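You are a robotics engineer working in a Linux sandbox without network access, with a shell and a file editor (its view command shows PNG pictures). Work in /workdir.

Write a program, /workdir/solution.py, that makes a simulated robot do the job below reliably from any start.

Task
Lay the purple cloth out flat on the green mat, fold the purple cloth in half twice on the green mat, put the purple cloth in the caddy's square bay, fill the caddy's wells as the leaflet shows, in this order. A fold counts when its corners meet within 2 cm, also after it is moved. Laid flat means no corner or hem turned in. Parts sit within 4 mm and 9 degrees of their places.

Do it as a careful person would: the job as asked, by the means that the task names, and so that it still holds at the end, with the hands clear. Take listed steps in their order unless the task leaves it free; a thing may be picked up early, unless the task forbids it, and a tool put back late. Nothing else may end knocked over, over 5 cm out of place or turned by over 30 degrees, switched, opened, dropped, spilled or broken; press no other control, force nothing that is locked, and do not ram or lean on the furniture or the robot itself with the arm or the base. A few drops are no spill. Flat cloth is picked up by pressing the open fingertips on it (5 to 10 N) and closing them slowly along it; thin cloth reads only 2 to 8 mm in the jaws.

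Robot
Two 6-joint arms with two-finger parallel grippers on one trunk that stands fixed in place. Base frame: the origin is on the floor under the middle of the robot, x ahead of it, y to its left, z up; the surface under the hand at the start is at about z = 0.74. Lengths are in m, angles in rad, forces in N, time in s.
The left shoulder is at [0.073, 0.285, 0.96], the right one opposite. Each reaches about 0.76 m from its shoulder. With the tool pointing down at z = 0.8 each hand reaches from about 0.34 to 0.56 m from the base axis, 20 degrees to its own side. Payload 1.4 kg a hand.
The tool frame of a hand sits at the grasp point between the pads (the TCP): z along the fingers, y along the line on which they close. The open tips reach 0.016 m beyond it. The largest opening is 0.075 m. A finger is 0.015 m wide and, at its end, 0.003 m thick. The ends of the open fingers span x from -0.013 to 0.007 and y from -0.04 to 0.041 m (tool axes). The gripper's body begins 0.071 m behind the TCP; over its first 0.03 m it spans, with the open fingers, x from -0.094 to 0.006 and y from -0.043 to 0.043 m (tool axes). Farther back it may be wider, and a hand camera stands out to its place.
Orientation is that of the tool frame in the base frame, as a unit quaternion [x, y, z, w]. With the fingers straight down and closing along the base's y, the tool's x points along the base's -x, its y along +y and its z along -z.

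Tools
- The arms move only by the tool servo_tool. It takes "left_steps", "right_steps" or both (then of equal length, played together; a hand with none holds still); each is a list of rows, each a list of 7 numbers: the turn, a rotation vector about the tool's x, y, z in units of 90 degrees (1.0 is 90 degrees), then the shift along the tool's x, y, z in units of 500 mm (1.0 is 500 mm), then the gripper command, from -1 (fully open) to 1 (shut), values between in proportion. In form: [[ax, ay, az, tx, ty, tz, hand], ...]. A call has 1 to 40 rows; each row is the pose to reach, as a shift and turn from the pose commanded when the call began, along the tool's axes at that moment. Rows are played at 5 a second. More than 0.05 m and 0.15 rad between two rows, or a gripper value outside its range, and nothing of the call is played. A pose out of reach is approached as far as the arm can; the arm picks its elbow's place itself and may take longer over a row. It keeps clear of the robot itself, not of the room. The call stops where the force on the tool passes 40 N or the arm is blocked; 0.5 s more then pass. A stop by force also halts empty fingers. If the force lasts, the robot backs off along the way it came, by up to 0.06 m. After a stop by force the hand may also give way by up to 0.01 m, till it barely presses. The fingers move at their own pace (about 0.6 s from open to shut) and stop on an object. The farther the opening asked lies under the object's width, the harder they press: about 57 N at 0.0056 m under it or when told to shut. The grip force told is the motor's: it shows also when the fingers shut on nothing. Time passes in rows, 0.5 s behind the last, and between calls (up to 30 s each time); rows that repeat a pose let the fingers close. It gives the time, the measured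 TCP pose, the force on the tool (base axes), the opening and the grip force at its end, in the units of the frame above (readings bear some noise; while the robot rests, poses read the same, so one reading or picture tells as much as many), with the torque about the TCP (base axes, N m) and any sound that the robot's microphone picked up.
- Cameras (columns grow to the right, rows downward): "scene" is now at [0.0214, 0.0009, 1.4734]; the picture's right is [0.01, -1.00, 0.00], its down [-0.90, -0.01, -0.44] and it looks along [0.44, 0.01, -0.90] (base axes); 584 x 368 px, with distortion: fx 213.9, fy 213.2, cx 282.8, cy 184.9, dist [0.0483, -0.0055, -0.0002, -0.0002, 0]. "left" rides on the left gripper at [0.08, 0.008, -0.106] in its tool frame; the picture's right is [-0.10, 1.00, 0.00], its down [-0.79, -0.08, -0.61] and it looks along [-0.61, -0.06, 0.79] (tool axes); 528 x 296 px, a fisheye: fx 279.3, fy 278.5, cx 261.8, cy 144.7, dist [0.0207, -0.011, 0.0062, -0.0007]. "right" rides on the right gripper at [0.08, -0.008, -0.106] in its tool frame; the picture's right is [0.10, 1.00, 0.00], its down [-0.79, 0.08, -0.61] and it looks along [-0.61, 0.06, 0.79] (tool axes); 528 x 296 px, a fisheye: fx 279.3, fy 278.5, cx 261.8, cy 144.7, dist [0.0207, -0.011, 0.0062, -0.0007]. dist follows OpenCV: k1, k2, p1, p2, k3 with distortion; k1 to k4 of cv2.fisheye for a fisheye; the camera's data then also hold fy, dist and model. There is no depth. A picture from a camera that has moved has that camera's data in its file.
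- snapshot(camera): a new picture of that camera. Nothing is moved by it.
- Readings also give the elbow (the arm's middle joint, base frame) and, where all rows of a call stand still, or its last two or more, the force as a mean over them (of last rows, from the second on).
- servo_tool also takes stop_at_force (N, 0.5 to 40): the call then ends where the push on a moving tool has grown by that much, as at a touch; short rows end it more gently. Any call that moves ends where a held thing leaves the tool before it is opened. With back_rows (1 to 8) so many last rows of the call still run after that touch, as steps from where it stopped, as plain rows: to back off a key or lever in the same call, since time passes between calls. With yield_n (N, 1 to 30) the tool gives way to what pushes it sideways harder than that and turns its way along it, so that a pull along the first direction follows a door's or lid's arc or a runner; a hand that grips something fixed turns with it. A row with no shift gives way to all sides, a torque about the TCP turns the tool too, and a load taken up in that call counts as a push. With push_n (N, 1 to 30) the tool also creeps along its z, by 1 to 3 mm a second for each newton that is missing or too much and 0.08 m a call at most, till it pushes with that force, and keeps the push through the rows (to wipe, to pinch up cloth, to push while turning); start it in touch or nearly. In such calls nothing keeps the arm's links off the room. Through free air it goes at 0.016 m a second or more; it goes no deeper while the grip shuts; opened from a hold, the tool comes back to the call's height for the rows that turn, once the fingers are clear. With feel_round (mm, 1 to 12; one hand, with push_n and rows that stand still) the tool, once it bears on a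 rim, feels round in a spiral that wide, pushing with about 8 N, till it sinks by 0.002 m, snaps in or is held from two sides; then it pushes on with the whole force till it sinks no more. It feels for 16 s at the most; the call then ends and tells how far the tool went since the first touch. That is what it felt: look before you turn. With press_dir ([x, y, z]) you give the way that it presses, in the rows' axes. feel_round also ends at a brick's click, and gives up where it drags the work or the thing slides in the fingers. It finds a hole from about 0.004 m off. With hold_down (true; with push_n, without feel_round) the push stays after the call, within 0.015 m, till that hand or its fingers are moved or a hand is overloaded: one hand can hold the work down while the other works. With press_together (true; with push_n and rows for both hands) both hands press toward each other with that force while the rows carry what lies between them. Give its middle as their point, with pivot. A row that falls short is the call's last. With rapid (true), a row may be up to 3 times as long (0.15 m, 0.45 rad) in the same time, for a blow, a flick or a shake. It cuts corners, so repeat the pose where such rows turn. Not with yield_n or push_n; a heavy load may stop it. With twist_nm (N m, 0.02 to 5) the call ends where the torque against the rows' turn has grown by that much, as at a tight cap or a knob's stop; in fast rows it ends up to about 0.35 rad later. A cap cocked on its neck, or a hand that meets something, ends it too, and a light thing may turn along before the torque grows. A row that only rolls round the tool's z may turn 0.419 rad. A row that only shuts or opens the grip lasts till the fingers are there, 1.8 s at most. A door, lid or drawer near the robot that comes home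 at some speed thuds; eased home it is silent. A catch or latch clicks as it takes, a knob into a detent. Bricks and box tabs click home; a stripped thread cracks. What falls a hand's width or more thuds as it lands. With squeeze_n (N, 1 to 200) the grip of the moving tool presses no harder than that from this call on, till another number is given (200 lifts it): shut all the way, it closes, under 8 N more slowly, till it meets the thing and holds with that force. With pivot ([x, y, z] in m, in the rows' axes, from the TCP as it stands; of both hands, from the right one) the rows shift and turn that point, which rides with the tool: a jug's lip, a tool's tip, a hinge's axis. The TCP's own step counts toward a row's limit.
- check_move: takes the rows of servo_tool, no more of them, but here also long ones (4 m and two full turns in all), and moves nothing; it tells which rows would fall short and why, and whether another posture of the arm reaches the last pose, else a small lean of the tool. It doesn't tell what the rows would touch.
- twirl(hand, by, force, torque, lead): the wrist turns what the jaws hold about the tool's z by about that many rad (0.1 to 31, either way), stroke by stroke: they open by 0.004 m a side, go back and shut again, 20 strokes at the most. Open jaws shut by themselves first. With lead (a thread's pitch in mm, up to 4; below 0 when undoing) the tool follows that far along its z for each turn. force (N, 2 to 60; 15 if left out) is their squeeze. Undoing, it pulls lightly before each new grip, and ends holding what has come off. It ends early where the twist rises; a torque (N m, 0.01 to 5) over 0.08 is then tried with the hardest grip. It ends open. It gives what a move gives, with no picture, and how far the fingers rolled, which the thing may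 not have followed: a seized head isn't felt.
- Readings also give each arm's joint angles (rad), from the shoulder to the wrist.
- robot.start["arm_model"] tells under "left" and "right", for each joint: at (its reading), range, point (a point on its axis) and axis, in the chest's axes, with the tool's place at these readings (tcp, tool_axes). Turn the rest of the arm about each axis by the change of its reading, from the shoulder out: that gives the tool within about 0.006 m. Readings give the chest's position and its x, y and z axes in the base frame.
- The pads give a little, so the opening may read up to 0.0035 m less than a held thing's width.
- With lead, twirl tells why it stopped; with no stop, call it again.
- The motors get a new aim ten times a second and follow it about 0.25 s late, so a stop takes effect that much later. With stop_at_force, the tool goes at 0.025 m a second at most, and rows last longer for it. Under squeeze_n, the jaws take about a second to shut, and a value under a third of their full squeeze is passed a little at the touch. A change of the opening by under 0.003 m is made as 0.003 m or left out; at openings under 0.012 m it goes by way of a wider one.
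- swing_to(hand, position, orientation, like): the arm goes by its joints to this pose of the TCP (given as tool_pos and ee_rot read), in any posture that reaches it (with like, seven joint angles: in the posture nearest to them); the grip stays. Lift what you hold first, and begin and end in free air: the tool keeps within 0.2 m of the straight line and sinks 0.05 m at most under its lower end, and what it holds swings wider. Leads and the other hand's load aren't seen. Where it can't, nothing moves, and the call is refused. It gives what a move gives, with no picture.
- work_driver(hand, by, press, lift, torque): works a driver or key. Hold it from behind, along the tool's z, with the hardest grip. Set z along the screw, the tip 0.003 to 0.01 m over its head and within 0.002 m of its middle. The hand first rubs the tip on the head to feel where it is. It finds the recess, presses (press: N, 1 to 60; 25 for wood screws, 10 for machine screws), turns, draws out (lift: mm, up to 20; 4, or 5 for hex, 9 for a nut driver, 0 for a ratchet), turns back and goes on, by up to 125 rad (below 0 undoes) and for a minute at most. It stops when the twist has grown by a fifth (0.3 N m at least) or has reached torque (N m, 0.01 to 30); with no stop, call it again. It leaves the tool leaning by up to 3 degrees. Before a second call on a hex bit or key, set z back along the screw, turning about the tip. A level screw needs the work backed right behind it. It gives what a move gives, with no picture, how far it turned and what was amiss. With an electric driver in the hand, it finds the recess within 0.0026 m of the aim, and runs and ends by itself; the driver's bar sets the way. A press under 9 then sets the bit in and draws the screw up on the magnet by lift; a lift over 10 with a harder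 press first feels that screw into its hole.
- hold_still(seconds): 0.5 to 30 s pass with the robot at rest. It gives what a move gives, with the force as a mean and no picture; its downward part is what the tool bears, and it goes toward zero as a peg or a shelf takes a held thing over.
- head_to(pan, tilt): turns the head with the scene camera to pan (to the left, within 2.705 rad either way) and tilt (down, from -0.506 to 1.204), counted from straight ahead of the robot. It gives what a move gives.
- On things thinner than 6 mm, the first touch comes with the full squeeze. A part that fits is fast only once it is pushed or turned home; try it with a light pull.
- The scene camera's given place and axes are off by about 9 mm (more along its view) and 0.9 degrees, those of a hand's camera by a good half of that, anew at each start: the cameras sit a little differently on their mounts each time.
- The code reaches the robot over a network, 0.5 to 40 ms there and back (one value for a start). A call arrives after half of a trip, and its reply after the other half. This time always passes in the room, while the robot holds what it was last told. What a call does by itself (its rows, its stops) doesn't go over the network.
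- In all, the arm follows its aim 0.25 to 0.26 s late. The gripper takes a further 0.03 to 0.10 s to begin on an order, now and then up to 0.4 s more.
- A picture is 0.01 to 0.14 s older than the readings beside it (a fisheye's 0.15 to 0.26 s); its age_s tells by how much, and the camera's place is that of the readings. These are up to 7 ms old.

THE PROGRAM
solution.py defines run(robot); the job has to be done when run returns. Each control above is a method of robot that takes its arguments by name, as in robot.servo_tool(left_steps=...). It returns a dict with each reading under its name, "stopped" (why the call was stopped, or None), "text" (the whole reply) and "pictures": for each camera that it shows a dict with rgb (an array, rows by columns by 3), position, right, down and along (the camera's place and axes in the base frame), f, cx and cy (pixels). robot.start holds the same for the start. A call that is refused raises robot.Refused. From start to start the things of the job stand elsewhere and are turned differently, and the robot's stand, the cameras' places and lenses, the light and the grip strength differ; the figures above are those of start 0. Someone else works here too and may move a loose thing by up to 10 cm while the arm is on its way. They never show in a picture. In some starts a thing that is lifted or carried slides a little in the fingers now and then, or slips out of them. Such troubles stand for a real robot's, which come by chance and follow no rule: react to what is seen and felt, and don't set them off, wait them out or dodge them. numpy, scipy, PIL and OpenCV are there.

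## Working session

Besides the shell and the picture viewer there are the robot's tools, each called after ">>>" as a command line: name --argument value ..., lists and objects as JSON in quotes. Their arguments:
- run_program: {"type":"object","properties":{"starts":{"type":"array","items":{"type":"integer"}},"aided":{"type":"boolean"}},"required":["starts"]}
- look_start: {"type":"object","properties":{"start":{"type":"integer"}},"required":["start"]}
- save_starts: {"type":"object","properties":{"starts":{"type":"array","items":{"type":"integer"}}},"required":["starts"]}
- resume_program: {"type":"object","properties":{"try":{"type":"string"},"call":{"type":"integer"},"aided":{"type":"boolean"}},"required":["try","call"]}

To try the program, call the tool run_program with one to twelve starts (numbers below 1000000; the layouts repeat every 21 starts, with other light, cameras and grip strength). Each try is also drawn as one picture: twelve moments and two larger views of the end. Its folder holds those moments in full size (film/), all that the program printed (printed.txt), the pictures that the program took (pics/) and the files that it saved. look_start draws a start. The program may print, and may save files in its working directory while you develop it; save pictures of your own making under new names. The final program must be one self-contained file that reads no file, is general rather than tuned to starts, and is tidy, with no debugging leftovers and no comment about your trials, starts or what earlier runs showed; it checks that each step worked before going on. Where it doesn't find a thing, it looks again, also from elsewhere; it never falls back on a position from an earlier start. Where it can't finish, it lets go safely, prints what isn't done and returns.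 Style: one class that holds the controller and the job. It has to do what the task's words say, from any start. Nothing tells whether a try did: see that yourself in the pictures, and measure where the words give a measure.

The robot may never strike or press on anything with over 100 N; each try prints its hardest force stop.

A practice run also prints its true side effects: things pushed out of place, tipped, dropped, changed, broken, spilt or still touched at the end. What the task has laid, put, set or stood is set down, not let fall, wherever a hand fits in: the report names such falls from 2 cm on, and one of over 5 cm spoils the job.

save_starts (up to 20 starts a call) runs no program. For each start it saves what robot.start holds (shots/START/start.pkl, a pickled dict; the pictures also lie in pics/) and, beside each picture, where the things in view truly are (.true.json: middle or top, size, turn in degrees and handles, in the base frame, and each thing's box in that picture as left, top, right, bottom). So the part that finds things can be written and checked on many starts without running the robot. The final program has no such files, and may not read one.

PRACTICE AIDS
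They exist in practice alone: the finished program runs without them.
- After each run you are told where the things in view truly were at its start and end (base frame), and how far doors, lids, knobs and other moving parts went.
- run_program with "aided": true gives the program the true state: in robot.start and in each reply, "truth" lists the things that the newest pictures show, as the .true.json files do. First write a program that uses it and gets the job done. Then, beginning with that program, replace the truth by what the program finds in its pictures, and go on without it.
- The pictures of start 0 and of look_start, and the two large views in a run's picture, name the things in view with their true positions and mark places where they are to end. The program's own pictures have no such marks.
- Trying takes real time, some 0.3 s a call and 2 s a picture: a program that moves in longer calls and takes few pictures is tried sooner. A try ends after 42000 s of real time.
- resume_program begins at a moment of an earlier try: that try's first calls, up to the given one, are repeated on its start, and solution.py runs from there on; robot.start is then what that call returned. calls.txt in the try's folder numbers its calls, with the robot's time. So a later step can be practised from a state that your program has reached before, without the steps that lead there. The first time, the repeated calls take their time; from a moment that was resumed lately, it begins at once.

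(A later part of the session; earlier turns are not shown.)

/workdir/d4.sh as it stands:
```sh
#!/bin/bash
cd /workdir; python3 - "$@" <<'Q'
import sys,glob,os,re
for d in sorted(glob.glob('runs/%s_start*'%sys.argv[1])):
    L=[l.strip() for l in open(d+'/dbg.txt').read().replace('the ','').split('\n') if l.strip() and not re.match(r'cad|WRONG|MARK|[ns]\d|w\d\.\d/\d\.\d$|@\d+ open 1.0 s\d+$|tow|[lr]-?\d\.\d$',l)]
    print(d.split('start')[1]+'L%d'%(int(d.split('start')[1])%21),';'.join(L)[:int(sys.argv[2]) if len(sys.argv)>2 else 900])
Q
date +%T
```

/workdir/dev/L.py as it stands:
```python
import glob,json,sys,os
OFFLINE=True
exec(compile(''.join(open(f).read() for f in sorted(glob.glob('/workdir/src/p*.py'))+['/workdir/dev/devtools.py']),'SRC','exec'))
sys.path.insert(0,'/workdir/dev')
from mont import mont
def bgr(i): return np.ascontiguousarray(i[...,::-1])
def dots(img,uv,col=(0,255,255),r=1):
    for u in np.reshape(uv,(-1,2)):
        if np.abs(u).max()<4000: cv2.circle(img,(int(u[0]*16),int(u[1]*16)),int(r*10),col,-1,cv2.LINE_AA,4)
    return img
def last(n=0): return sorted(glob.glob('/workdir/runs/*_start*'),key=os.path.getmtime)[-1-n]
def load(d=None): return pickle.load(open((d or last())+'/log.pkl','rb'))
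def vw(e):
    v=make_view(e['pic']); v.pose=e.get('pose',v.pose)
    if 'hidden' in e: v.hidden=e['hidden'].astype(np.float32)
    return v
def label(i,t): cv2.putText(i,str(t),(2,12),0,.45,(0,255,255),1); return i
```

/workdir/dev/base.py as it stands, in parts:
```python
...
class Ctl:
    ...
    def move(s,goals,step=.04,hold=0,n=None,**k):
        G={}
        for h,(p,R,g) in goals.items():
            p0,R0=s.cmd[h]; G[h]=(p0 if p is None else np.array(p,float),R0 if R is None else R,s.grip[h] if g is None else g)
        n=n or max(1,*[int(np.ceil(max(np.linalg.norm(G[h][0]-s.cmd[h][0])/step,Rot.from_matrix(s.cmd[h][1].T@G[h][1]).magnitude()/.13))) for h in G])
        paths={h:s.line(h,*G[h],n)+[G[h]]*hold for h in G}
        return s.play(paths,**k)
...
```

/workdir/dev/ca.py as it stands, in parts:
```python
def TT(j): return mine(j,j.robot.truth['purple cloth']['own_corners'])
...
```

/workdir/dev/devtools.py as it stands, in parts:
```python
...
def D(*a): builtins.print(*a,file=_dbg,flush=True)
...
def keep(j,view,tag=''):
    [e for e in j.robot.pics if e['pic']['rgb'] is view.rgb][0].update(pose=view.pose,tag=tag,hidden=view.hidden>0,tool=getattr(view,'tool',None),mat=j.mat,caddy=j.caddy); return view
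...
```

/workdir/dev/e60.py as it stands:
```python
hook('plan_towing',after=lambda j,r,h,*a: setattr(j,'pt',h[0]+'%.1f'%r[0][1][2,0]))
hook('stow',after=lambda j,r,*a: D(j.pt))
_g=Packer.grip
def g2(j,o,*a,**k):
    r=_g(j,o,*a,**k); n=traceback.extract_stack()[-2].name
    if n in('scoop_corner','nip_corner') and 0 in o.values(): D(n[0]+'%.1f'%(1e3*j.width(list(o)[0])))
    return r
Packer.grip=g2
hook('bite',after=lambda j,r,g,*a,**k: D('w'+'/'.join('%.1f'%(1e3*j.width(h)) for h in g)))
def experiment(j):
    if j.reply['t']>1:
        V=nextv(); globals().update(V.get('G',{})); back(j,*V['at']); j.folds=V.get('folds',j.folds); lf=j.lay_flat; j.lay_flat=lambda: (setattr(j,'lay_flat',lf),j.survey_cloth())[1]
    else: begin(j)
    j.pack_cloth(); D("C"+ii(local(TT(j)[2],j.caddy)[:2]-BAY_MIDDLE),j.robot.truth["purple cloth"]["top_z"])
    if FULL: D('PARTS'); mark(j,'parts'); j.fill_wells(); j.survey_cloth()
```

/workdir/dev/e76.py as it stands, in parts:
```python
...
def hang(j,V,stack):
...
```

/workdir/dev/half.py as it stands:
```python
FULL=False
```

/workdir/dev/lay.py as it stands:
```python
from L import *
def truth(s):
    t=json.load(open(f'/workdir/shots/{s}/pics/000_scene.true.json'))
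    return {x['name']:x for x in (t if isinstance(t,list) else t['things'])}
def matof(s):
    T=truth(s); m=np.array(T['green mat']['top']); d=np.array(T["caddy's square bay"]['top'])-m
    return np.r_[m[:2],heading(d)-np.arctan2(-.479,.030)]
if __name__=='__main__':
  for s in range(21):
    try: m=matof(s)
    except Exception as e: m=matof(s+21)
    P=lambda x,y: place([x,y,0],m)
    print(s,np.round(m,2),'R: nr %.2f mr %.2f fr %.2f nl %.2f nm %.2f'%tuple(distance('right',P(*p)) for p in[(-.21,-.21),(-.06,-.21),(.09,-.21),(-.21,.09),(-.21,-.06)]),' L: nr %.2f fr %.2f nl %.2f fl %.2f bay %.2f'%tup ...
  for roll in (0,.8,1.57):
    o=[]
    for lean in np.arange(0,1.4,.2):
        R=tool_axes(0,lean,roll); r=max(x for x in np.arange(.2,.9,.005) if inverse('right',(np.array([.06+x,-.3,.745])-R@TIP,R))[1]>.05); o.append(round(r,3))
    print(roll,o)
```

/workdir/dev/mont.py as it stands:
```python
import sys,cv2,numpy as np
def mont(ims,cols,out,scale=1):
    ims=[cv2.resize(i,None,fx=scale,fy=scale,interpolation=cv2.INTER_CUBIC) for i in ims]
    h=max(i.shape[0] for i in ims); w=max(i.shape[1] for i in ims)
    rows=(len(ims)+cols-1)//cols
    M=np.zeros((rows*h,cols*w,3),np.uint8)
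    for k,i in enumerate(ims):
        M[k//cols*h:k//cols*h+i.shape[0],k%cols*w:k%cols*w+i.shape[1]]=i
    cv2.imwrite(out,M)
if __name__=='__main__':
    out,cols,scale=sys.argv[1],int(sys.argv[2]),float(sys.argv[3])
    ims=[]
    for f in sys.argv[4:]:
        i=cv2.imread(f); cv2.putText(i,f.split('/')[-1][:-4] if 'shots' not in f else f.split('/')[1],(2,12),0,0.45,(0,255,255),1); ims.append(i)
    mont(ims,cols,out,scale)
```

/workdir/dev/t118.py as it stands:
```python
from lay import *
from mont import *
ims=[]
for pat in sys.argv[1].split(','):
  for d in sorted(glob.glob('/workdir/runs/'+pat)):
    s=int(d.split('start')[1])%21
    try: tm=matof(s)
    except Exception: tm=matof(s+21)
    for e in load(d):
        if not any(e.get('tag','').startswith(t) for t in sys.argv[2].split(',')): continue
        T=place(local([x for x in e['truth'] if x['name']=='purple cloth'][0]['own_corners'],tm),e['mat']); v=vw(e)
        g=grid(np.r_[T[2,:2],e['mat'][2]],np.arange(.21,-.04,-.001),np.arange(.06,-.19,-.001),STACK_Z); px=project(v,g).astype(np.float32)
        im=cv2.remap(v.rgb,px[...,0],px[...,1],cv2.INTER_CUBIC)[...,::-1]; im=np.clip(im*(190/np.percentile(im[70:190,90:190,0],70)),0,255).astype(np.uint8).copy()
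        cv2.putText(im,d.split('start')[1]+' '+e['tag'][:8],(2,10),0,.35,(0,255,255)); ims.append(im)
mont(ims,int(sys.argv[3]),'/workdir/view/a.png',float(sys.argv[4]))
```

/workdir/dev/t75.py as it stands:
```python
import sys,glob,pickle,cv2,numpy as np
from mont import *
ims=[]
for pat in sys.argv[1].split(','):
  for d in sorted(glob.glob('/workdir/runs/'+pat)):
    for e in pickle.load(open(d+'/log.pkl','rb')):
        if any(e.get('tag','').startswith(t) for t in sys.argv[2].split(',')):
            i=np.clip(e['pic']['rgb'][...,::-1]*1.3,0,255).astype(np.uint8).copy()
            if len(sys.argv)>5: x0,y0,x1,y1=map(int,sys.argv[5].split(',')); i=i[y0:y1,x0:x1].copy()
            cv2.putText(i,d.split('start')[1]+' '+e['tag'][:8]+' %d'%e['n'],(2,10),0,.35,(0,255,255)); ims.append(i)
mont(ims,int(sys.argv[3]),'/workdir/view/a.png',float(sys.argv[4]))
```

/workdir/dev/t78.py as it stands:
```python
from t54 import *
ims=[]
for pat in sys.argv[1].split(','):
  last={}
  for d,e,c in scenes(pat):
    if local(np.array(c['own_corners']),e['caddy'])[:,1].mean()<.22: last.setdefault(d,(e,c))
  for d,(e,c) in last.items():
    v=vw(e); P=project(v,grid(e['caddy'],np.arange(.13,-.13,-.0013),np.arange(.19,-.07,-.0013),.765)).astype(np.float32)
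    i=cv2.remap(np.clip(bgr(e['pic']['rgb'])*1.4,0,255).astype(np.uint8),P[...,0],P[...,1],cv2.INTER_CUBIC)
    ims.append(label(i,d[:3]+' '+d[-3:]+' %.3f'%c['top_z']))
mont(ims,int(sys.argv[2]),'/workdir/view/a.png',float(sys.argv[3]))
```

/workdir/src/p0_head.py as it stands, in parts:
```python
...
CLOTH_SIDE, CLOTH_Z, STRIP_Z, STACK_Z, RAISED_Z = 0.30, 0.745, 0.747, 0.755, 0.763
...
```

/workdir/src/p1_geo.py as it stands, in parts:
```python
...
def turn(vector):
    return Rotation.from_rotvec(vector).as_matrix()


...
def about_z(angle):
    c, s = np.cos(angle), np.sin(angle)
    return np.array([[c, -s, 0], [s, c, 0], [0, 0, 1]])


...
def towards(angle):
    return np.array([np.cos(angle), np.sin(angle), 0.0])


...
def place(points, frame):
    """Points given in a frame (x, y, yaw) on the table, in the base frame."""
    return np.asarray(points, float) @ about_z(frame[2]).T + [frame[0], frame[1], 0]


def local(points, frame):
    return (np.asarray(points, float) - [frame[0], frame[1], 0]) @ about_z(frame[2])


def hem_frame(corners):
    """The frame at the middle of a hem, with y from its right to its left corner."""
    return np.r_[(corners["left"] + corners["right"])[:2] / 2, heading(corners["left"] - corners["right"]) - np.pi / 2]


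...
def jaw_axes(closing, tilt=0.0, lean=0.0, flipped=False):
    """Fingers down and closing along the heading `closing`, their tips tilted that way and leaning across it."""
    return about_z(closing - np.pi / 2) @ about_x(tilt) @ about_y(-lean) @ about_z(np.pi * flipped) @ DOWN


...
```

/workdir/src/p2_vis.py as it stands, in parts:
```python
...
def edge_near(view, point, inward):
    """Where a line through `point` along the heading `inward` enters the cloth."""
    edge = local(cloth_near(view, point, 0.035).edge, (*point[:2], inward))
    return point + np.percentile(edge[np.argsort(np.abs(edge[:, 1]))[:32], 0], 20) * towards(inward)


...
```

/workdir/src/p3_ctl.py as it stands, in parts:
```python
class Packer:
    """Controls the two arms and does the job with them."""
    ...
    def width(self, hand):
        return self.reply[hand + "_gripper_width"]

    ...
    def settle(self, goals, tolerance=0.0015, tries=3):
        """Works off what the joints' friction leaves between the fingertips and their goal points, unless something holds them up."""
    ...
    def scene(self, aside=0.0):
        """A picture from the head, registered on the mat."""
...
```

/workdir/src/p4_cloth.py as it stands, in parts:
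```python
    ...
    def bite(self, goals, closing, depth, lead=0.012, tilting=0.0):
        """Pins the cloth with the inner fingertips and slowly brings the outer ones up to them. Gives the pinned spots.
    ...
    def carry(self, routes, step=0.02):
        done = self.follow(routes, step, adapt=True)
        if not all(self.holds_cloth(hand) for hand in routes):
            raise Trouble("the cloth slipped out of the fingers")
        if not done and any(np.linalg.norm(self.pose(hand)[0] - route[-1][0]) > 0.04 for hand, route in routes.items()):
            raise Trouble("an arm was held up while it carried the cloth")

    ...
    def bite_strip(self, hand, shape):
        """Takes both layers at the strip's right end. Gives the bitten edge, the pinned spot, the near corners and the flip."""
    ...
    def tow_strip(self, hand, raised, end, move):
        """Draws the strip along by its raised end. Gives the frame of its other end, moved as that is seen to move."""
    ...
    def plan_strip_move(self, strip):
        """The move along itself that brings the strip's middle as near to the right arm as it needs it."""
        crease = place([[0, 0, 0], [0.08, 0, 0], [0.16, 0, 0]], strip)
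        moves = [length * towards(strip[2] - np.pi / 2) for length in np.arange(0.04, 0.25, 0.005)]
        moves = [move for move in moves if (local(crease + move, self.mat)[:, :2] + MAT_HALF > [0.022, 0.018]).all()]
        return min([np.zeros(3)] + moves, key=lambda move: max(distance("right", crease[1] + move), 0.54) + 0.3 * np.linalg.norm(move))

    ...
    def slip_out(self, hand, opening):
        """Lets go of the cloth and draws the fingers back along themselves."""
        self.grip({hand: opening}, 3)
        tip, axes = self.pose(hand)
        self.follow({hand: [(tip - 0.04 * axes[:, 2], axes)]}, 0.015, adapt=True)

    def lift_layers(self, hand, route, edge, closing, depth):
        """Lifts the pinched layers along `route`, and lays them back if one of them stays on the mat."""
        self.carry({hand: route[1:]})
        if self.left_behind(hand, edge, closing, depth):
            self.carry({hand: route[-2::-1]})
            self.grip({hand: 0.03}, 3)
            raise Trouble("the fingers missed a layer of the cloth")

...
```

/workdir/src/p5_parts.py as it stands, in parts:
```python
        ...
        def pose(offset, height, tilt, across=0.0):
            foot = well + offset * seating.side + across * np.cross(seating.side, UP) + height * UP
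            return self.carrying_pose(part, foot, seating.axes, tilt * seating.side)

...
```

View /workdir/view/a.png

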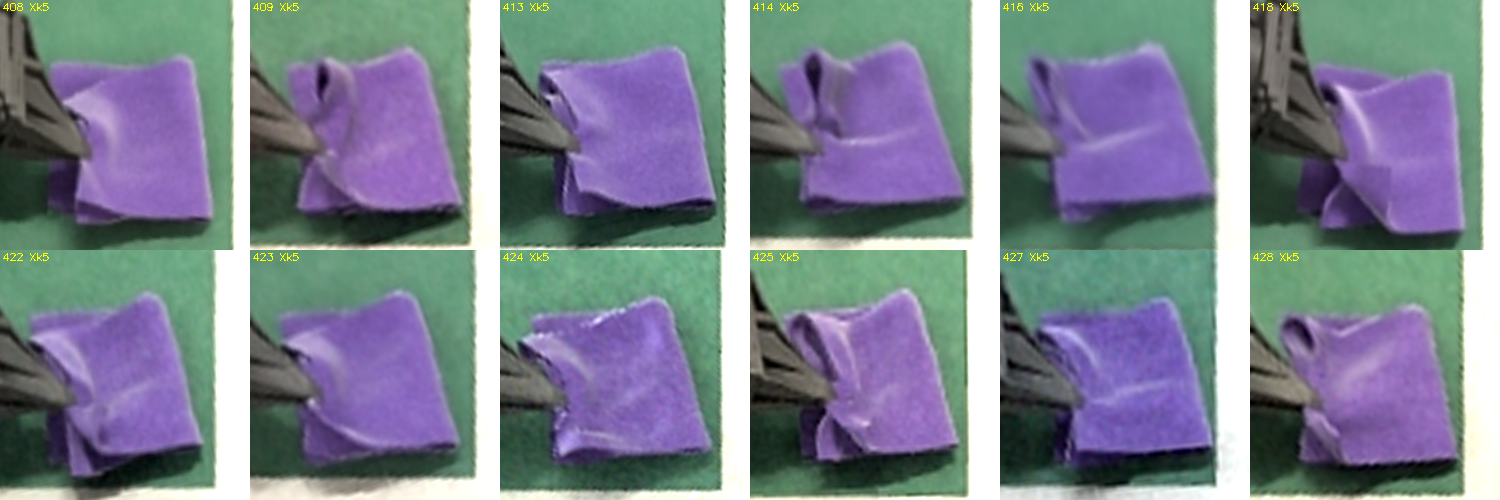

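```bash
cd /workdir/dev && python3 t78.py '214_start*' 6 1.2; cat > e87.py <<'Q'
SH=(.55,.8,.97,1.025,1.032); HE=(.134,.1,.055,.026,.018); TI=(-.4,-.85,-1.1,-1.1,-1.1); A0=(0,-8,-26,-14,-1); Z5=(0,)*5
VAR=[dict(),dict(a=(10,15,0,0,0)),dict(a=(15,20,-20,-12,-1),s=(.55,.82,.95,1.015,1.032)),dict(y=(-.35,-.35,-.35,-.2,-.1)),dict(y=(-.35,)*5),
     dict(r=(0,-.4,-.4,-.2,0)),dict(r=(0,.4,.4,.2,0)),dict(a=Z5,r=(.2,.5,.5,.3,0),y=(-.2,)*5),dict(a=(10,20,20,10,0),r=(.2,.5,.5,.3,0))]
exec(open('/workdir/dev/v87.txt').read())
R=[]
def fold_second(j,shape):
    h='left'; edge,start,ends,fl=j.bite_strip(h,shape); strip=hem_frame(ends); end=np.r_[ends['left'][:2],strip[2]]
    sur=np.clip(np.linalg.norm(ends['left']-ends['right'])-CLOTH_SIDE,0,.014); first,span=local(start,end),.0023-.8*sur-2*local(start,strip)[1]
    P=lambda a,s,z,t,y=0,r=0:(place(first+[a/1e3,s*span,z],end),about_z(y)@turn(r*towards(end[2]+np.pi/2))@jaw_axes(end[2]+np.pi/2,t,0,fl))
    UPS=((0,0,.008,.1),(0,.135,.065,.1),(0,.31,.118,-.05))
    j.lift_layers(h,[P(*s) for s in UPS],edge,strip[2]+np.pi/2,.024); move=j.plan_strip_move(strip)
    if move.any(): end=j.tow_strip(h,P(*UPS[2]),end,move)
    j.folds=2; k=int(j.mat[0]*1e4)
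    def rec(r,t):
        v=j.scene(); keep(j,v,'X%s%d'%(t,r['v'])); r[t]=dict(T=local(TT(j),end),tip=local(j.pose(h)[0],end),ax=about_z(-end[2])@j.pose(h)[1],w=j.width(h))
        with suppress(Trouble): r[t]['c']=[-local(edge_near(v,place([x,-.15,STACK_Z],end),end[2]+np.pi/2),end)[1] for x in(.02,.06,.1,.13)]
    for n in range(len(VAR)):
        i=(k+n)%len(VAR); V=VAR[i]; st=list(zip(V.get('a',A0),V.get('s',SH),V.get('h',HE),V.get('t',TI),V.get('y',Z5+Z5),V.get('r',Z5+Z5))); r=dict(v=i,n=n,tow=np.linalg.norm(move),end=end); R.append(r)
        j.carry({h:[P(*s) for s in st]}); j.settle({h:P(*st[-1])[0]},.002,2); rec(r,'e'); pickle.dump(R,open('land.pkl','wb'))
        if n<len(VAR)-1:
            j.carry({h:[P(*s) for s in((0,.95,.06,-1.),(0,.8,.1,-.85),(0,.55,.134,-.4),(0,.31,.135,-.05),(0,.12,.085,.1))]}); j.carry({h:[P(*UPS[2])]})
    j.slip_out(h,.03); D('V%d'%i)
Packer.fold_second=fold_second
Q
echo "" > v87.txt; cd ..; ./mk.sh dev/cl.py dev/pa.py dev/ca.py dev/half.py dev/e60.py dev/e87.py
```

```text
NO ATTR pt 2203
```

View /workdir/view/a.png

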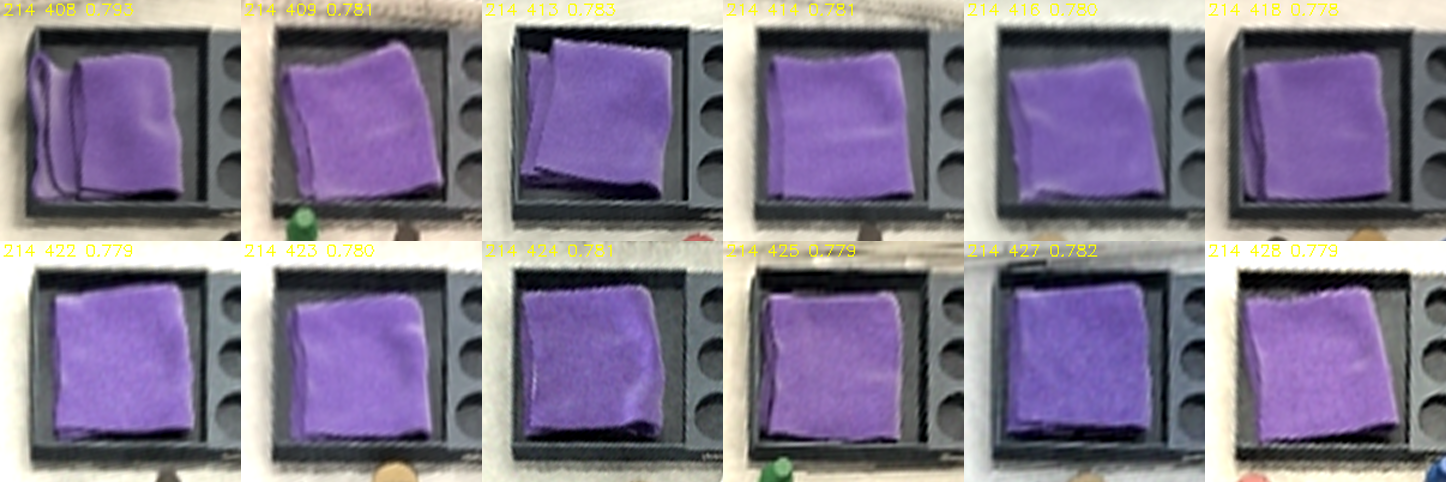

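>>> run_program --starts '[430,434,435,437,443,444,445,446,449,442,447,438]' --aided true

```text
start 430: the program ran to its end; ended at 374 s after 220 calls; force stops 0; side effects: none; picture: runs/215_start430/film.png
truly, at the start (base frame, m): purple cloth middle [0.482, 0.069, 0.749], its own corners [[0.571, 0.008, 0.762], [0.306, 0.12, 0.766], [0.362, 0.109, 0.748], [0.652, 0.096, 0.743]], 43% lying open; green mat top [0.547, 0.356, 0.741], turned -93.0 degrees; caddy's square bay top [0.554, -0.123, 0.745], turned -93.0 degrees; wax tin middle [0.314, -0.125, 0.76], turned -27.0 degrees; chrome paste tin middle [0.35, -0.248, 0.76], turned -39.0 degrees; alloy polish bottle middle [0.312, -0.05, 0.782], turned 32.0 degrees; touch-up paint bottle middle [0.354, -0.327, 0.77], turned 153.0 degrees; visor spray bottle middle [0.404, -0.327, 0.785], turned -62.0 degrees; saddle soap bottle middle [0.417, -0.05, 0.78], turned 150.0 degrees; spoke brush middle [0.395, -0.153, 0.777], turned 117.0 degrees; caddy middle [0.552, -0.184, 0.755], turned -93.0 degrees
truly, at the end (base frame, m):

start 434: the program ran to its end; ended at 385 s after 228 calls; force stops 0; side effects: none; picture: runs/215_start434/film.png
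truly, at the start (base frame, m): purple cloth middle [0.511, 0.047, 0.749], its own corners [[0.604, -0.008, 0.762], [0.332, 0.086, 0.766], [0.388, 0.079, 0.748], [0.678, 0.085, 0.743]], 43% lying open; green mat top [0.557, 0.338, 0.741], turned -89.0 degrees; caddy's square bay top [0.596, -0.14, 0.745], turned -89.0 degrees; wax tin middle [0.418, -0.08, 0.76], turned -17.0 degrees; chrome paste tin middle [0.442, -0.241, 0.76], turned 85.0 degrees; alloy polish bottle middle [0.447, -0.323, 0.782], turned -72.0 degrees; touch-up paint bottle middle [0.341, -0.212, 0.77], turned 87.0 degrees; visor spray bottle middle [0.353, -0.359, 0.785], turned 80.0 degrees; saddle soap bottle middle [0.401, -0.165, 0.78], turned -20.0 degrees; spoke brush middle [0.331, -0.023, 0.777], turned 53.0 degrees; caddy middle [0.597, -0.201, 0.755], turned -89.0 degrees
truly, at the end (base frame, m):

start 435: the program ran to its end; ended at 382 s after 229 calls; force stops 0; side effects: none; picture: runs/215_start435/film.png
truly, at the start (base frame, m): purple cloth middle [0.52, 0.054, 0.749], its own corners [[0.604, -0.013, 0.762], [0.348, 0.118, 0.766], [0.402, 0.103, 0.748], [0.69, 0.069, 0.743]], 43% lying open; green mat top [0.606, 0.336, 0.741], turned -97.0 degrees; caddy's square bay top [0.577, -0.143, 0.745], turned -97.0 degrees; wax tin middle [0.334, -0.17, 0.76], turned -175.0 degrees; chrome paste tin middle [0.393, -0.343, 0.76], turned -31.0 degrees; alloy polish bottle middle [0.401, -0.262, 0.782], turned 119.0 degrees; touch-up paint bottle middle [0.326, -0.303, 0.77], turned -99.0 degrees; visor spray bottle middle [0.313, -0.243, 0.785], turned 140.0 degrees; saddle soap bottle middle [0.358, -0.074, 0.78], turned 42.0 degrees; spoke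 brush middle [0.417, -0.145, 0.777], turned -44.0 degrees; caddy middle [0.57, -0.203, 0.755], turned -97.0 degrees
truly, at the end (base frame, m):

start 437: the program ran to its end; ended at 379 s after 232 calls; force stops 0; side effects: none; picture: runs/215_start437/film.png
truly, at the start (base frame, m): purple cloth middle [0.489, 0.094, 0.749], its own corners [[0.573, 0.027, 0.762], [0.317, 0.157, 0.766], [0.371, 0.142, 0.748], [0.659, 0.109, 0.743]], 43% lying open; green mat top [0.574, 0.376, 0.741], turned -97.0 degrees; caddy's square bay top [0.547, -0.103, 0.745], turned -97.0 degrees; wax tin middle [0.394, -0.046, 0.76], turned 115.0 degrees; chrome paste tin middle [0.305, -0.215, 0.76], turned 105.0 degrees; alloy polish bottle middle [0.362, -0.145, 0.782], turned 16.0 degrees; touch-up paint bottle middle [0.297, -0.124, 0.77], turned 53.0 degrees; visor spray bottle middle [0.376, -0.301, 0.785], turned -156.0 degrees; saddle soap bottle middle [0.306, -0.041, 0.78], turned -69.0 degrees; spoke brush middle [0.387, -0.24, 0.777], turned -69.0 degrees; caddy middle [0.54, -0.163, 0.755], turned -97.0 degrees
truly, at the end (base frame, m):

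start 443: the program ran to its end; ended at 381 s after 219 calls; force stops 0; side effects: none; picture: runs/215_start443/film.png
truly, at the start (base frame, m): purple cloth middle [0.501, 0.01, 0.749], its own corners [[0.594, -0.045, 0.762], [0.322, 0.05, 0.766], [0.378, 0.042, 0.748], [0.668, 0.048, 0.743]], 43% lying open; green mat top [0.548, 0.301, 0.741], turned -89.0 degrees; caddy's square bay top [0.585, -0.177, 0.745], turned -89.0 degrees; wax tin middle [0.412, -0.128, 0.76], turned -57.0 degrees; chrome paste tin middle [0.372, -0.392, 0.76], turned -126.0 degrees; alloy polish bottle middle [0.427, -0.319, 0.782], turned -61.0 degrees; touch-up paint bottle middle [0.361, -0.295, 0.77], turned 110.0 degrees; visor spray bottle middle [0.364, -0.221, 0.785], turned -42.0 degrees; saddle soap bottle middle [0.31, -0.083, 0.78], turned 64.0 degrees; spoke brush middle [0.422, -0.212, 0.777], turned 42.0 degrees; caddy middle [0.586, -0.238, 0.755], turned -89.0 degrees
truly, at the end (base frame, m):

start 444: the program ran to its end; ended at 405 s after 236 calls; force stops 0; side effects: none; picture: runs/215_start444/film.png
truly, at the start (base frame, m): purple cloth middle [0.547, 0.027, 0.749], its own corners [[0.631, -0.041, 0.762], [0.375, 0.091, 0.766], [0.43, 0.075, 0.748], [0.718, 0.041, 0.743]], 43% lying open; green mat top [0.633, 0.309, 0.741], turned -97.0 degrees; caddy's square bay top [0.605, -0.17, 0.745], turned -97.0 degrees; wax tin middle [0.457, -0.186, 0.76], turned -97.0 degrees; chrome paste tin middle [0.376, -0.358, 0.76], turned -109.0 degrees; alloy polish bottle middle [0.419, -0.284, 0.782], turned -168.0 degrees; touch-up paint bottle middle [0.451, -0.083, 0.77], turned -45.0 degrees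; visor spray bottle middle [0.367, -0.117, 0.785], turned 2.0 degrees; saddle soap bottle middle [0.354, -0.186, 0.78], turned 33.0 degrees; spoke brush middle [0.329, -0.271, 0.777], turned 82.0 degrees
truly, at the end (base frame, m):

start 445: the program ran to its end; ended at 397 s after 229 calls; force stops 0; side effects: none; picture: runs/215_start445/film.png
truly, at the start (base frame, m): purple cloth middle [0.485, 0.067, 0.749], its own corners [[0.561, -0.01, 0.762], [0.322, 0.151, 0.766], [0.375, 0.129, 0.748], [0.656, 0.061, 0.743]], 43% lying open; green mat top [0.604, 0.336, 0.741], turned -104.0 degrees; caddy's square bay top [0.519, -0.136, 0.745], turned -104.0 degrees; wax tin middle [0.35, -0.135, 0.76], turned 37.0 degrees; chrome paste tin middle [0.296, -0.302, 0.76], turned -45.0 degrees; alloy polish bottle middle [0.336, -0.237, 0.782], turned -118.0 degrees; touch-up paint bottle middle [0.283, -0.121, 0.77], turned 80.0 degrees; visor spray bottle middle [0.225, -0.309, 0.785], turned 80.0 degrees; saddle soap bottle middle [0.289, -0.025, 0.78], turned -131.0 degrees; spoke brush middle [0.202, -0.25, 0.777], turned 137.0 degrees; caddy middle [0.504, -0.195, 0.755], turned -104.0 degrees; polishing kit leaflet middle [0.752, -0.222, 0.873], turned -105.0 degrees
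truly, at the end (base frame, m):

start 446: the program ran to its end; ended at 396 s after 240 calls; force stops 0; side effects: none; picture: runs/215_start446/film.png
truly, at the start (base frame, m): purple cloth middle [0.496, 0.03, 0.749], its own corners [[0.598, -0.005, 0.762], [0.313, 0.033, 0.766], [0.369, 0.036, 0.748], [0.652, 0.101, 0.743]], 43% lying open; green mat top [0.483, 0.324, 0.741], turned -77.0 degrees; caddy's square bay top [0.616, -0.136, 0.745], turned -77.0 degrees; wax tin middle [0.434, -0.325, 0.76], turned 78.0 degrees; chrome paste tin middle [0.519, -0.397, 0.76], turned 119.0 degrees; alloy polish bottle middle [0.332, -0.085, 0.782], turned -128.0 degrees; touch-up paint bottle middle [0.457, -0.171, 0.77], turned 120.0 degrees; visor spray bottle middle [0.402, -0.161, 0.785], turned -155.0 degrees; saddle soap bottle middle [0.453, -0.089, 0.78], turned -150.0 degrees; spoke brush middle [0.43, -0.229, 0.777], turned -91.0 degrees
truly, at the end (base frame, m):

start 449: the program ran to its end; ended at 389 s after 220 calls; force stops 0; side effects: none; picture: runs/215_start449/film.png
truly, at the start (base frame, m): purple cloth middle [0.429, 0.107, 0.749], its own corners [[0.517, 0.046, 0.762], [0.253, 0.159, 0.766], [0.308, 0.148, 0.748], [0.598, 0.133, 0.743]], 43% lying open; green mat top [0.495, 0.394, 0.741], turned -93.0 degrees; caddy's square bay top [0.5, -0.085, 0.745], turned -93.0 degrees; wax tin middle [0.306, -0.125, 0.76], turned 164.0 degrees; chrome paste tin middle [0.352, -0.001, 0.76], turned 111.0 degrees; alloy polish bottle middle [0.244, -0.031, 0.782], turned 36.0 degrees; touch-up paint bottle middle [0.243, -0.194, 0.77], turned -21.0 degrees; visor spray bottle middle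 [0.348, -0.193, 0.785], turned 21.0 degrees; saddle soap bottle middle [0.261, -0.256, 0.78], turned -136.0 degrees; spoke brush middle [0.338, -0.313, 0.777], turned -81.0 degrees; caddy middle [0.496, -0.146, 0.755], turned -93.0 degrees
truly, at the end (base frame, m):

start 442: the program ran to its end; ended at 379 s after 218 calls; force stops 0; side effects: none; picture: runs/215_start442/film.png
truly, at the start (base frame, m): purple cloth middle [0.424, -0.207, 0.749], its own corners [[0.522, -0.254, 0.762], [0.242, -0.185, 0.766], [0.299, -0.187, 0.748], [0.587, -0.154, 0.743]], 43% lying open; green mat top [0.443, 0.087, 0.741], turned -84.0 degrees; caddy's square bay top [0.526, -0.386, 0.745], turned -84.0 degrees; wax tin middle [0.265, -0.42, 0.76], turned 27.0 degrees; chrome paste tin middle [0.364, -0.424, 0.76], turned 151.0 degrees; alloy polish bottle middle [0.278, -0.541, 0.782], turned 158.0 degrees; touch-up paint bottle middle [0.348, -0.5, 0.77], turned -160.0 degrees; visor spray bottle middle [0.312, -0.651, 0.785], turned 33.0 degrees; saddle soap bottle middle [0.374, -0.335, 0.78], turned 28.0 degrees; spoke brush middle [0.405, -0.608, 0.777], turned 71.0 degrees; caddy middle [0.532, -0.446, 0.755], turned -84.0 degrees
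truly, at the end (base frame, m):

start 447: the program ran to its end; ended at 364 s after 212 calls; force stops 1, the hardest at 40 N; side effects: none; picture: runs/215_start447/film.png
truly, at the start (base frame, m): purple cloth middle [0.402, -0.211, 0.749], its own corners [[0.491, -0.272, 0.762], [0.225, -0.161, 0.766], [0.281, -0.172, 0.748], [0.571, -0.183, 0.743]], 43% lying open; green mat top [0.465, 0.076, 0.741], turned -92.0 degrees; caddy's square bay top [0.475, -0.403, 0.745], turned -92.0 degrees; wax tin middle [0.285, -0.437, 0.76], turned 117.0 degrees; chrome paste tin middle [0.298, -0.593, 0.76], turned 167.0 degrees; alloy polish bottle middle [0.216, -0.639, 0.782], turned -40.0 degrees; touch-up paint bottle middle [0.237, -0.309, 0.77], turned 69.0 degrees; visor spray bottle middle [0.25, -0.529, 0.785], turned 114.0 degrees; saddle soap bottle middle [0.312, -0.524, 0.78], turned -96.0 degrees; spoke brush middle [0.217, -0.38, 0.777], turned -76.0 degrees; caddy middle [0.473, -0.464, 0.755], turned -92.0 degrees
truly, at the end (base frame, m):

start 438: the program ran to its end; ended at 369 s after 219 calls; force stops 0; side effects: none; picture: runs/215_start438/film.png
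truly, at the start (base frame, m): purple cloth middle [0.41, -0.176, 0.749], its own corners [[0.506, -0.225, 0.762], [0.229, -0.147, 0.766], [0.286, -0.151, 0.748], [0.575, -0.128, 0.743]], 43% lying open; green mat top [0.439, 0.117, 0.741], turned -85.0 degrees; caddy's square bay top [0.506, -0.357, 0.745], turned -85.0 degrees; wax tin middle [0.338, -0.324, 0.76], turned -78.0 degrees; chrome paste tin middle [0.366, -0.425, 0.76], turned -81.0 degrees; alloy polish bottle middle [0.303, -0.437, 0.782], turned -162.0 degrees; touch-up paint bottle middle [0.307, -0.499, 0.77], turned 20.0 degrees; visor spray bottle middle [0.368, -0.494, 0.785], turned -38.0 degrees; saddle soap bottle middle [0.232, -0.352, 0.78], turned 24.0 degrees; spoke brush middle [0.323, -0.565, 0.777], turned 166.0 degrees; caddy middle [0.511, -0.418, 0.755], turned -85.0 degrees
truly, at the end (base frame, m):
```

```bash
cd /workdir/dev && cat > t120.py <<'Q'
import pickle,glob,sys,numpy as np
np.set_printoptions(precision=1,suppress=True,linewidth=200)
X=[]
for d in sorted(glob.glob('/workdir/runs/%s_*/land.pkl'%sys.argv[1])):
    for r in pickle.load(open(d,'rb')):
        e=r['e']; T=1e3*e['T']; q=1e3*e['tip']; c=1e3*np.array(e.get('c',[np.nan]*4))
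        X.append([int(d.split('start')[1][:-9]),r['v'],r['n'],*(T[0]-q)[:2],*(T[3]-q)[:2],T[3,2]-741,c[0],c[0]-c[3],*T[2,:2]])
X=np.array(X); Y=X.copy()
for s in np.unique(X[:,0]): m=X[:,0]==s; Y[m,3:]=X[m,3:]-np.nanmedian(X[m,3:],0)
print('      Ax Ay Dx Dy Dz c0 obl Cx Cy')
for k in(1,2):
  for v in np.unique(X[:,k]):
    m=X[:,k]==v
    if k==1 or v in(0,1,4,8): print('vn'[k-1],int(v),m.sum(),np.nanmedian(X[m,3:],0),np.nanstd(Y[m,3:10],0))
Q
python3 t120.py 215; python3 t118.py '215_start43[045],215_start44[25]' Xe 9 0.66; cd ..; ./d4.sh 215 | grep -o "^[0-9L]*\|V.*"  | paste - -
```

```text
      Ax Ay Dx Dy Dz c0 obl Cx Cy
v 0 12 [-49.2  30.1 -31.7   6.1  52.5 144.2   4.1   0.6  -5.3] [2.3 4.7 1.5 2.5 7.3 1.1 1.2]
v 1 12 [-38.3  30.2 -34.6   4.   50.  145.1  -0.1   0.7  -5.3] [6.8 2.9 1.7 2.9 3.1 0.8 2.8]
v 2 12 [-46.8  30.5 -32.6   7.6  47.5 144.5   1.2   0.7  -5.7] [5.7 5.9 1.1 1.5 2.5 0.9 1.6]
v 3 12 [-46.9  32.3 -35.1   9.   49.5 145.3   2.7   0.7  -5.7] [3.1 2.4 1.5 2.  1.9 1.2 3.4]
v 4 12 [-45.6  34.6 -35.5  11.8  51.5 144.1   5.7   0.7  -5.8] [3.6 3.1 2.  3.3 1.8 2.1 3.1]
v 5 12 [-47.2  30.1 -34.4  11.3  47.5 144.5   3.8   0.7  -5.6] [2.  3.5 1.8 3.3 3.4 1.1 2.1]
v 6 12 [-47.7  29.3 -29.2   4.5  50.  145.3   3.8   1.   -5.7] [ 3.2  2.7  2.8  5.3 10.1  1.6  2.1]
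v 7 12 [-45.2  32.8 -34.1  11.9  49.  145.2   0.1   0.7  -5.8] [4.8 2.7 1.5 2.3 6.9 0.9 2.4]
v 8 12 [-27.9  35.8 -33.6  -7.1  52.  146.9  -1.5   0.7  -5.7] [10.8  5.5  4.4  8.5  7.2  3.   3.2]
n 0 12 [-46.3  32.7 -32.   -4.   53.  144.7   2.9   1.   -5.3] [10.6  3.1  5.1 10.4 10.1  2.5  4.1]
n 1 12 [-44.   32.2 -34.2   5.5  53.  145.    2.1   0.7  -5.8] [7.5 3.4 1.3 2.2 7.4 1.4 2.6]
n 4 12 [-46.3  29.5 -35.9   8.2  47.  145.2   3.4   0.7  -5.6] [5.4 3.1 1.6 2.4 2.6 0.6 4.2]
n 8 12 [-47.6  31.2 -33.7  11.5  51.5 146.    3.5   0.6  -5.8] [7.6 6.5 2.2 3.6 2.9 2.  3.4]
430L10	V5;@188 A6/9 B-1/10 D7/4 M11;w8.6;@215 A-5/-8 B-1/7 D-5/-11 M18;C(-87 66) 0.781
434L14	V4;@196 A-7/14 B-1/14 D4/16 M16;w7.6;@223 A-9/9 B-2/15 D-1/14 M15;C(-82 55) 0.78
435L15	V1;@198 A29/11 B-2/3 D16/-2 M32;w6.7;@224 A14/6 B-2/1 D14/-9 M19;C(-62 87) 0.78
437L17	V6;@199 A2/9 B-2/5 D2/2 M9;w7.8;@227 A-4/4 B-2/-1 D-3/-9 M13;C(-82 68) 0.78
438L18	V7;@189 A20/29 B-3/4 D6/11 M35;w7.7;@214 A3/26 B-3/4 D4/10 M26;C(-86 57) 0.777
442L1	V4;@189 A10/13 B8/7 D4/-1 M16;w8.4;@213 A4/11 B8/8 D1/-2 M13;C(-73 67) 0.78
443L2	V8;@189 A24/11 B5/3 D16/-5 M26;w7.8;@214 A10/-3 B2/-2 D8/-17 M19;C(-86 74) 0.78
444L3	V2;@186 A8/4 B7/7 D-4/2 M12;w8.5;@208 A9/6 B7/9 D-1/0 M12;w7.9;@231 A-4/-6 B-1/-2 D-18/-27 M32;C(-72 76) 0.778
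445L4	V4;@196 A4/13 B-3/10 D-3/11 M14;w8.6;@224 A-3/3 B-3/10 D-7/-1 M12;C(-71 69) 0.778
446L5	V5;@210 A-4/15 B10/10 D-8/7 M18;w8.3;@235 A-5/21 B8/13 D-5/9 M22;C(-85 57) 0.78
447L6	V7;@182 A26/19 B-2/2 D0/-8 M37;w8.5;@207 A12/14 B-1/0 D5/-9 M24;C(-62 76) 0.78
449L8	V0;@192 A8/16 B-2/9 D-1/21 M21;w8.3;@215 A-3/14 B-3/7 D-10/12 M16;C(-75 57) 0.779
11	
```

View /workdir/view/a.png

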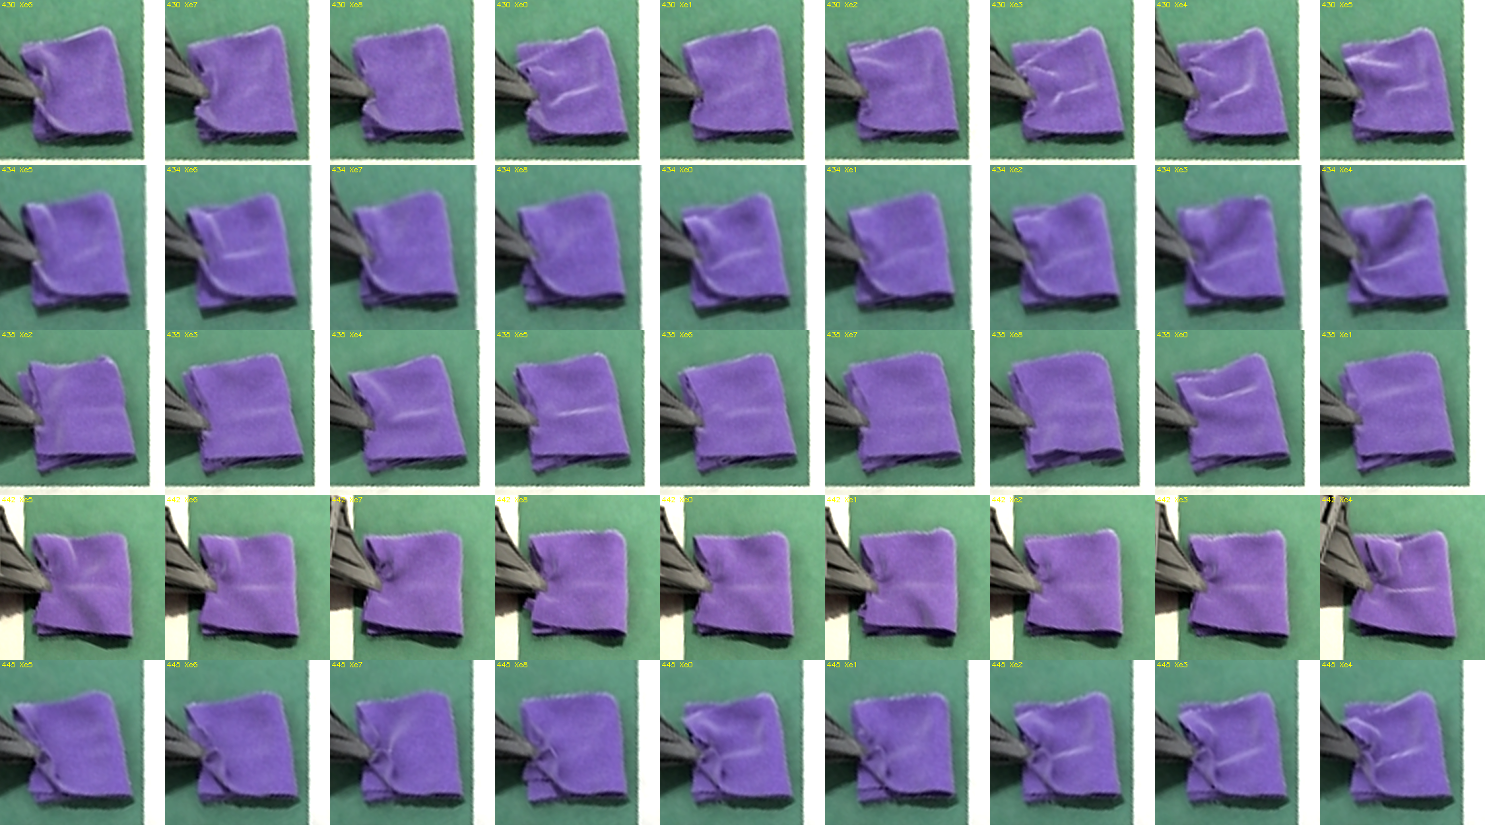

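```bash
cd /workdir/dev && ls ../runs/*/hang.pkl | cut -d/ -f3 | cut -d_ -f1 | uniq -c; python3 - <<'Q'
from lay import *
import pickle
np.set_printoptions(precision=2,suppress=True,linewidth=200)
X=[]
for d in sorted(glob.glob('/workdir/runs/*/hang.pkl')):
    for n,r in enumerate(pickle.load(open(d,'rb'))):
        P=[1e3*(T-T[2])@about_z(f) for T,f in zip(r['T'],r['f'])]
        if np.abs(P[0][:,:2]).max()>25: continue
        X.append([int(d.split('start')[1][:-9]),r['w']*1e3,*(P[1]-P[0])[[1,0,3],1],*(P[3]-P[1])[[1,0,3],1],*(P[4]-P[3])[[1,0,3],1],*(P[4]-P[0])[[1,0,3],1],*(1e3*(r['T'][1]-r['T'][0])@about_z(r['f'][0]))[[2],1]])
X=np.array(X); builtins.print(len(X),'w bite(BAD) hang(BAD) rel(BAD) tot(BAD) Cabs\n',np.median(X,0)[1:],'\n',(np.percentile(X,84,0)-np.percentile(X,16,0))[1:]/2,'\n',np.corrcoef(X.T)[13,1:])
Q
python3 t75.py '214_start408,215_start444,213_start403,214_start42[34]' 'stow' 4 0.7
```

```text
      8 205
35 w bite(BAD) hang(BAD) rel(BAD) tot(BAD) Cabs
 [ 8.6   0.    0.   -1.   -1.35 -0.23 -3.7   0.99  0.77  1.88  0.14 -0.42 -1.76  0.  ] 
 [0.53 0.95 0.99 1.76 6.52 8.88 8.05 0.54 0.95 1.4  6.83 8.83 6.87 0.52] 
 [-0.14 -0.08  0.09 -0.07  0.84  0.87  0.96 -0.04  0.08 -0.09  0.83  0.88  1.   -0.07]
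```

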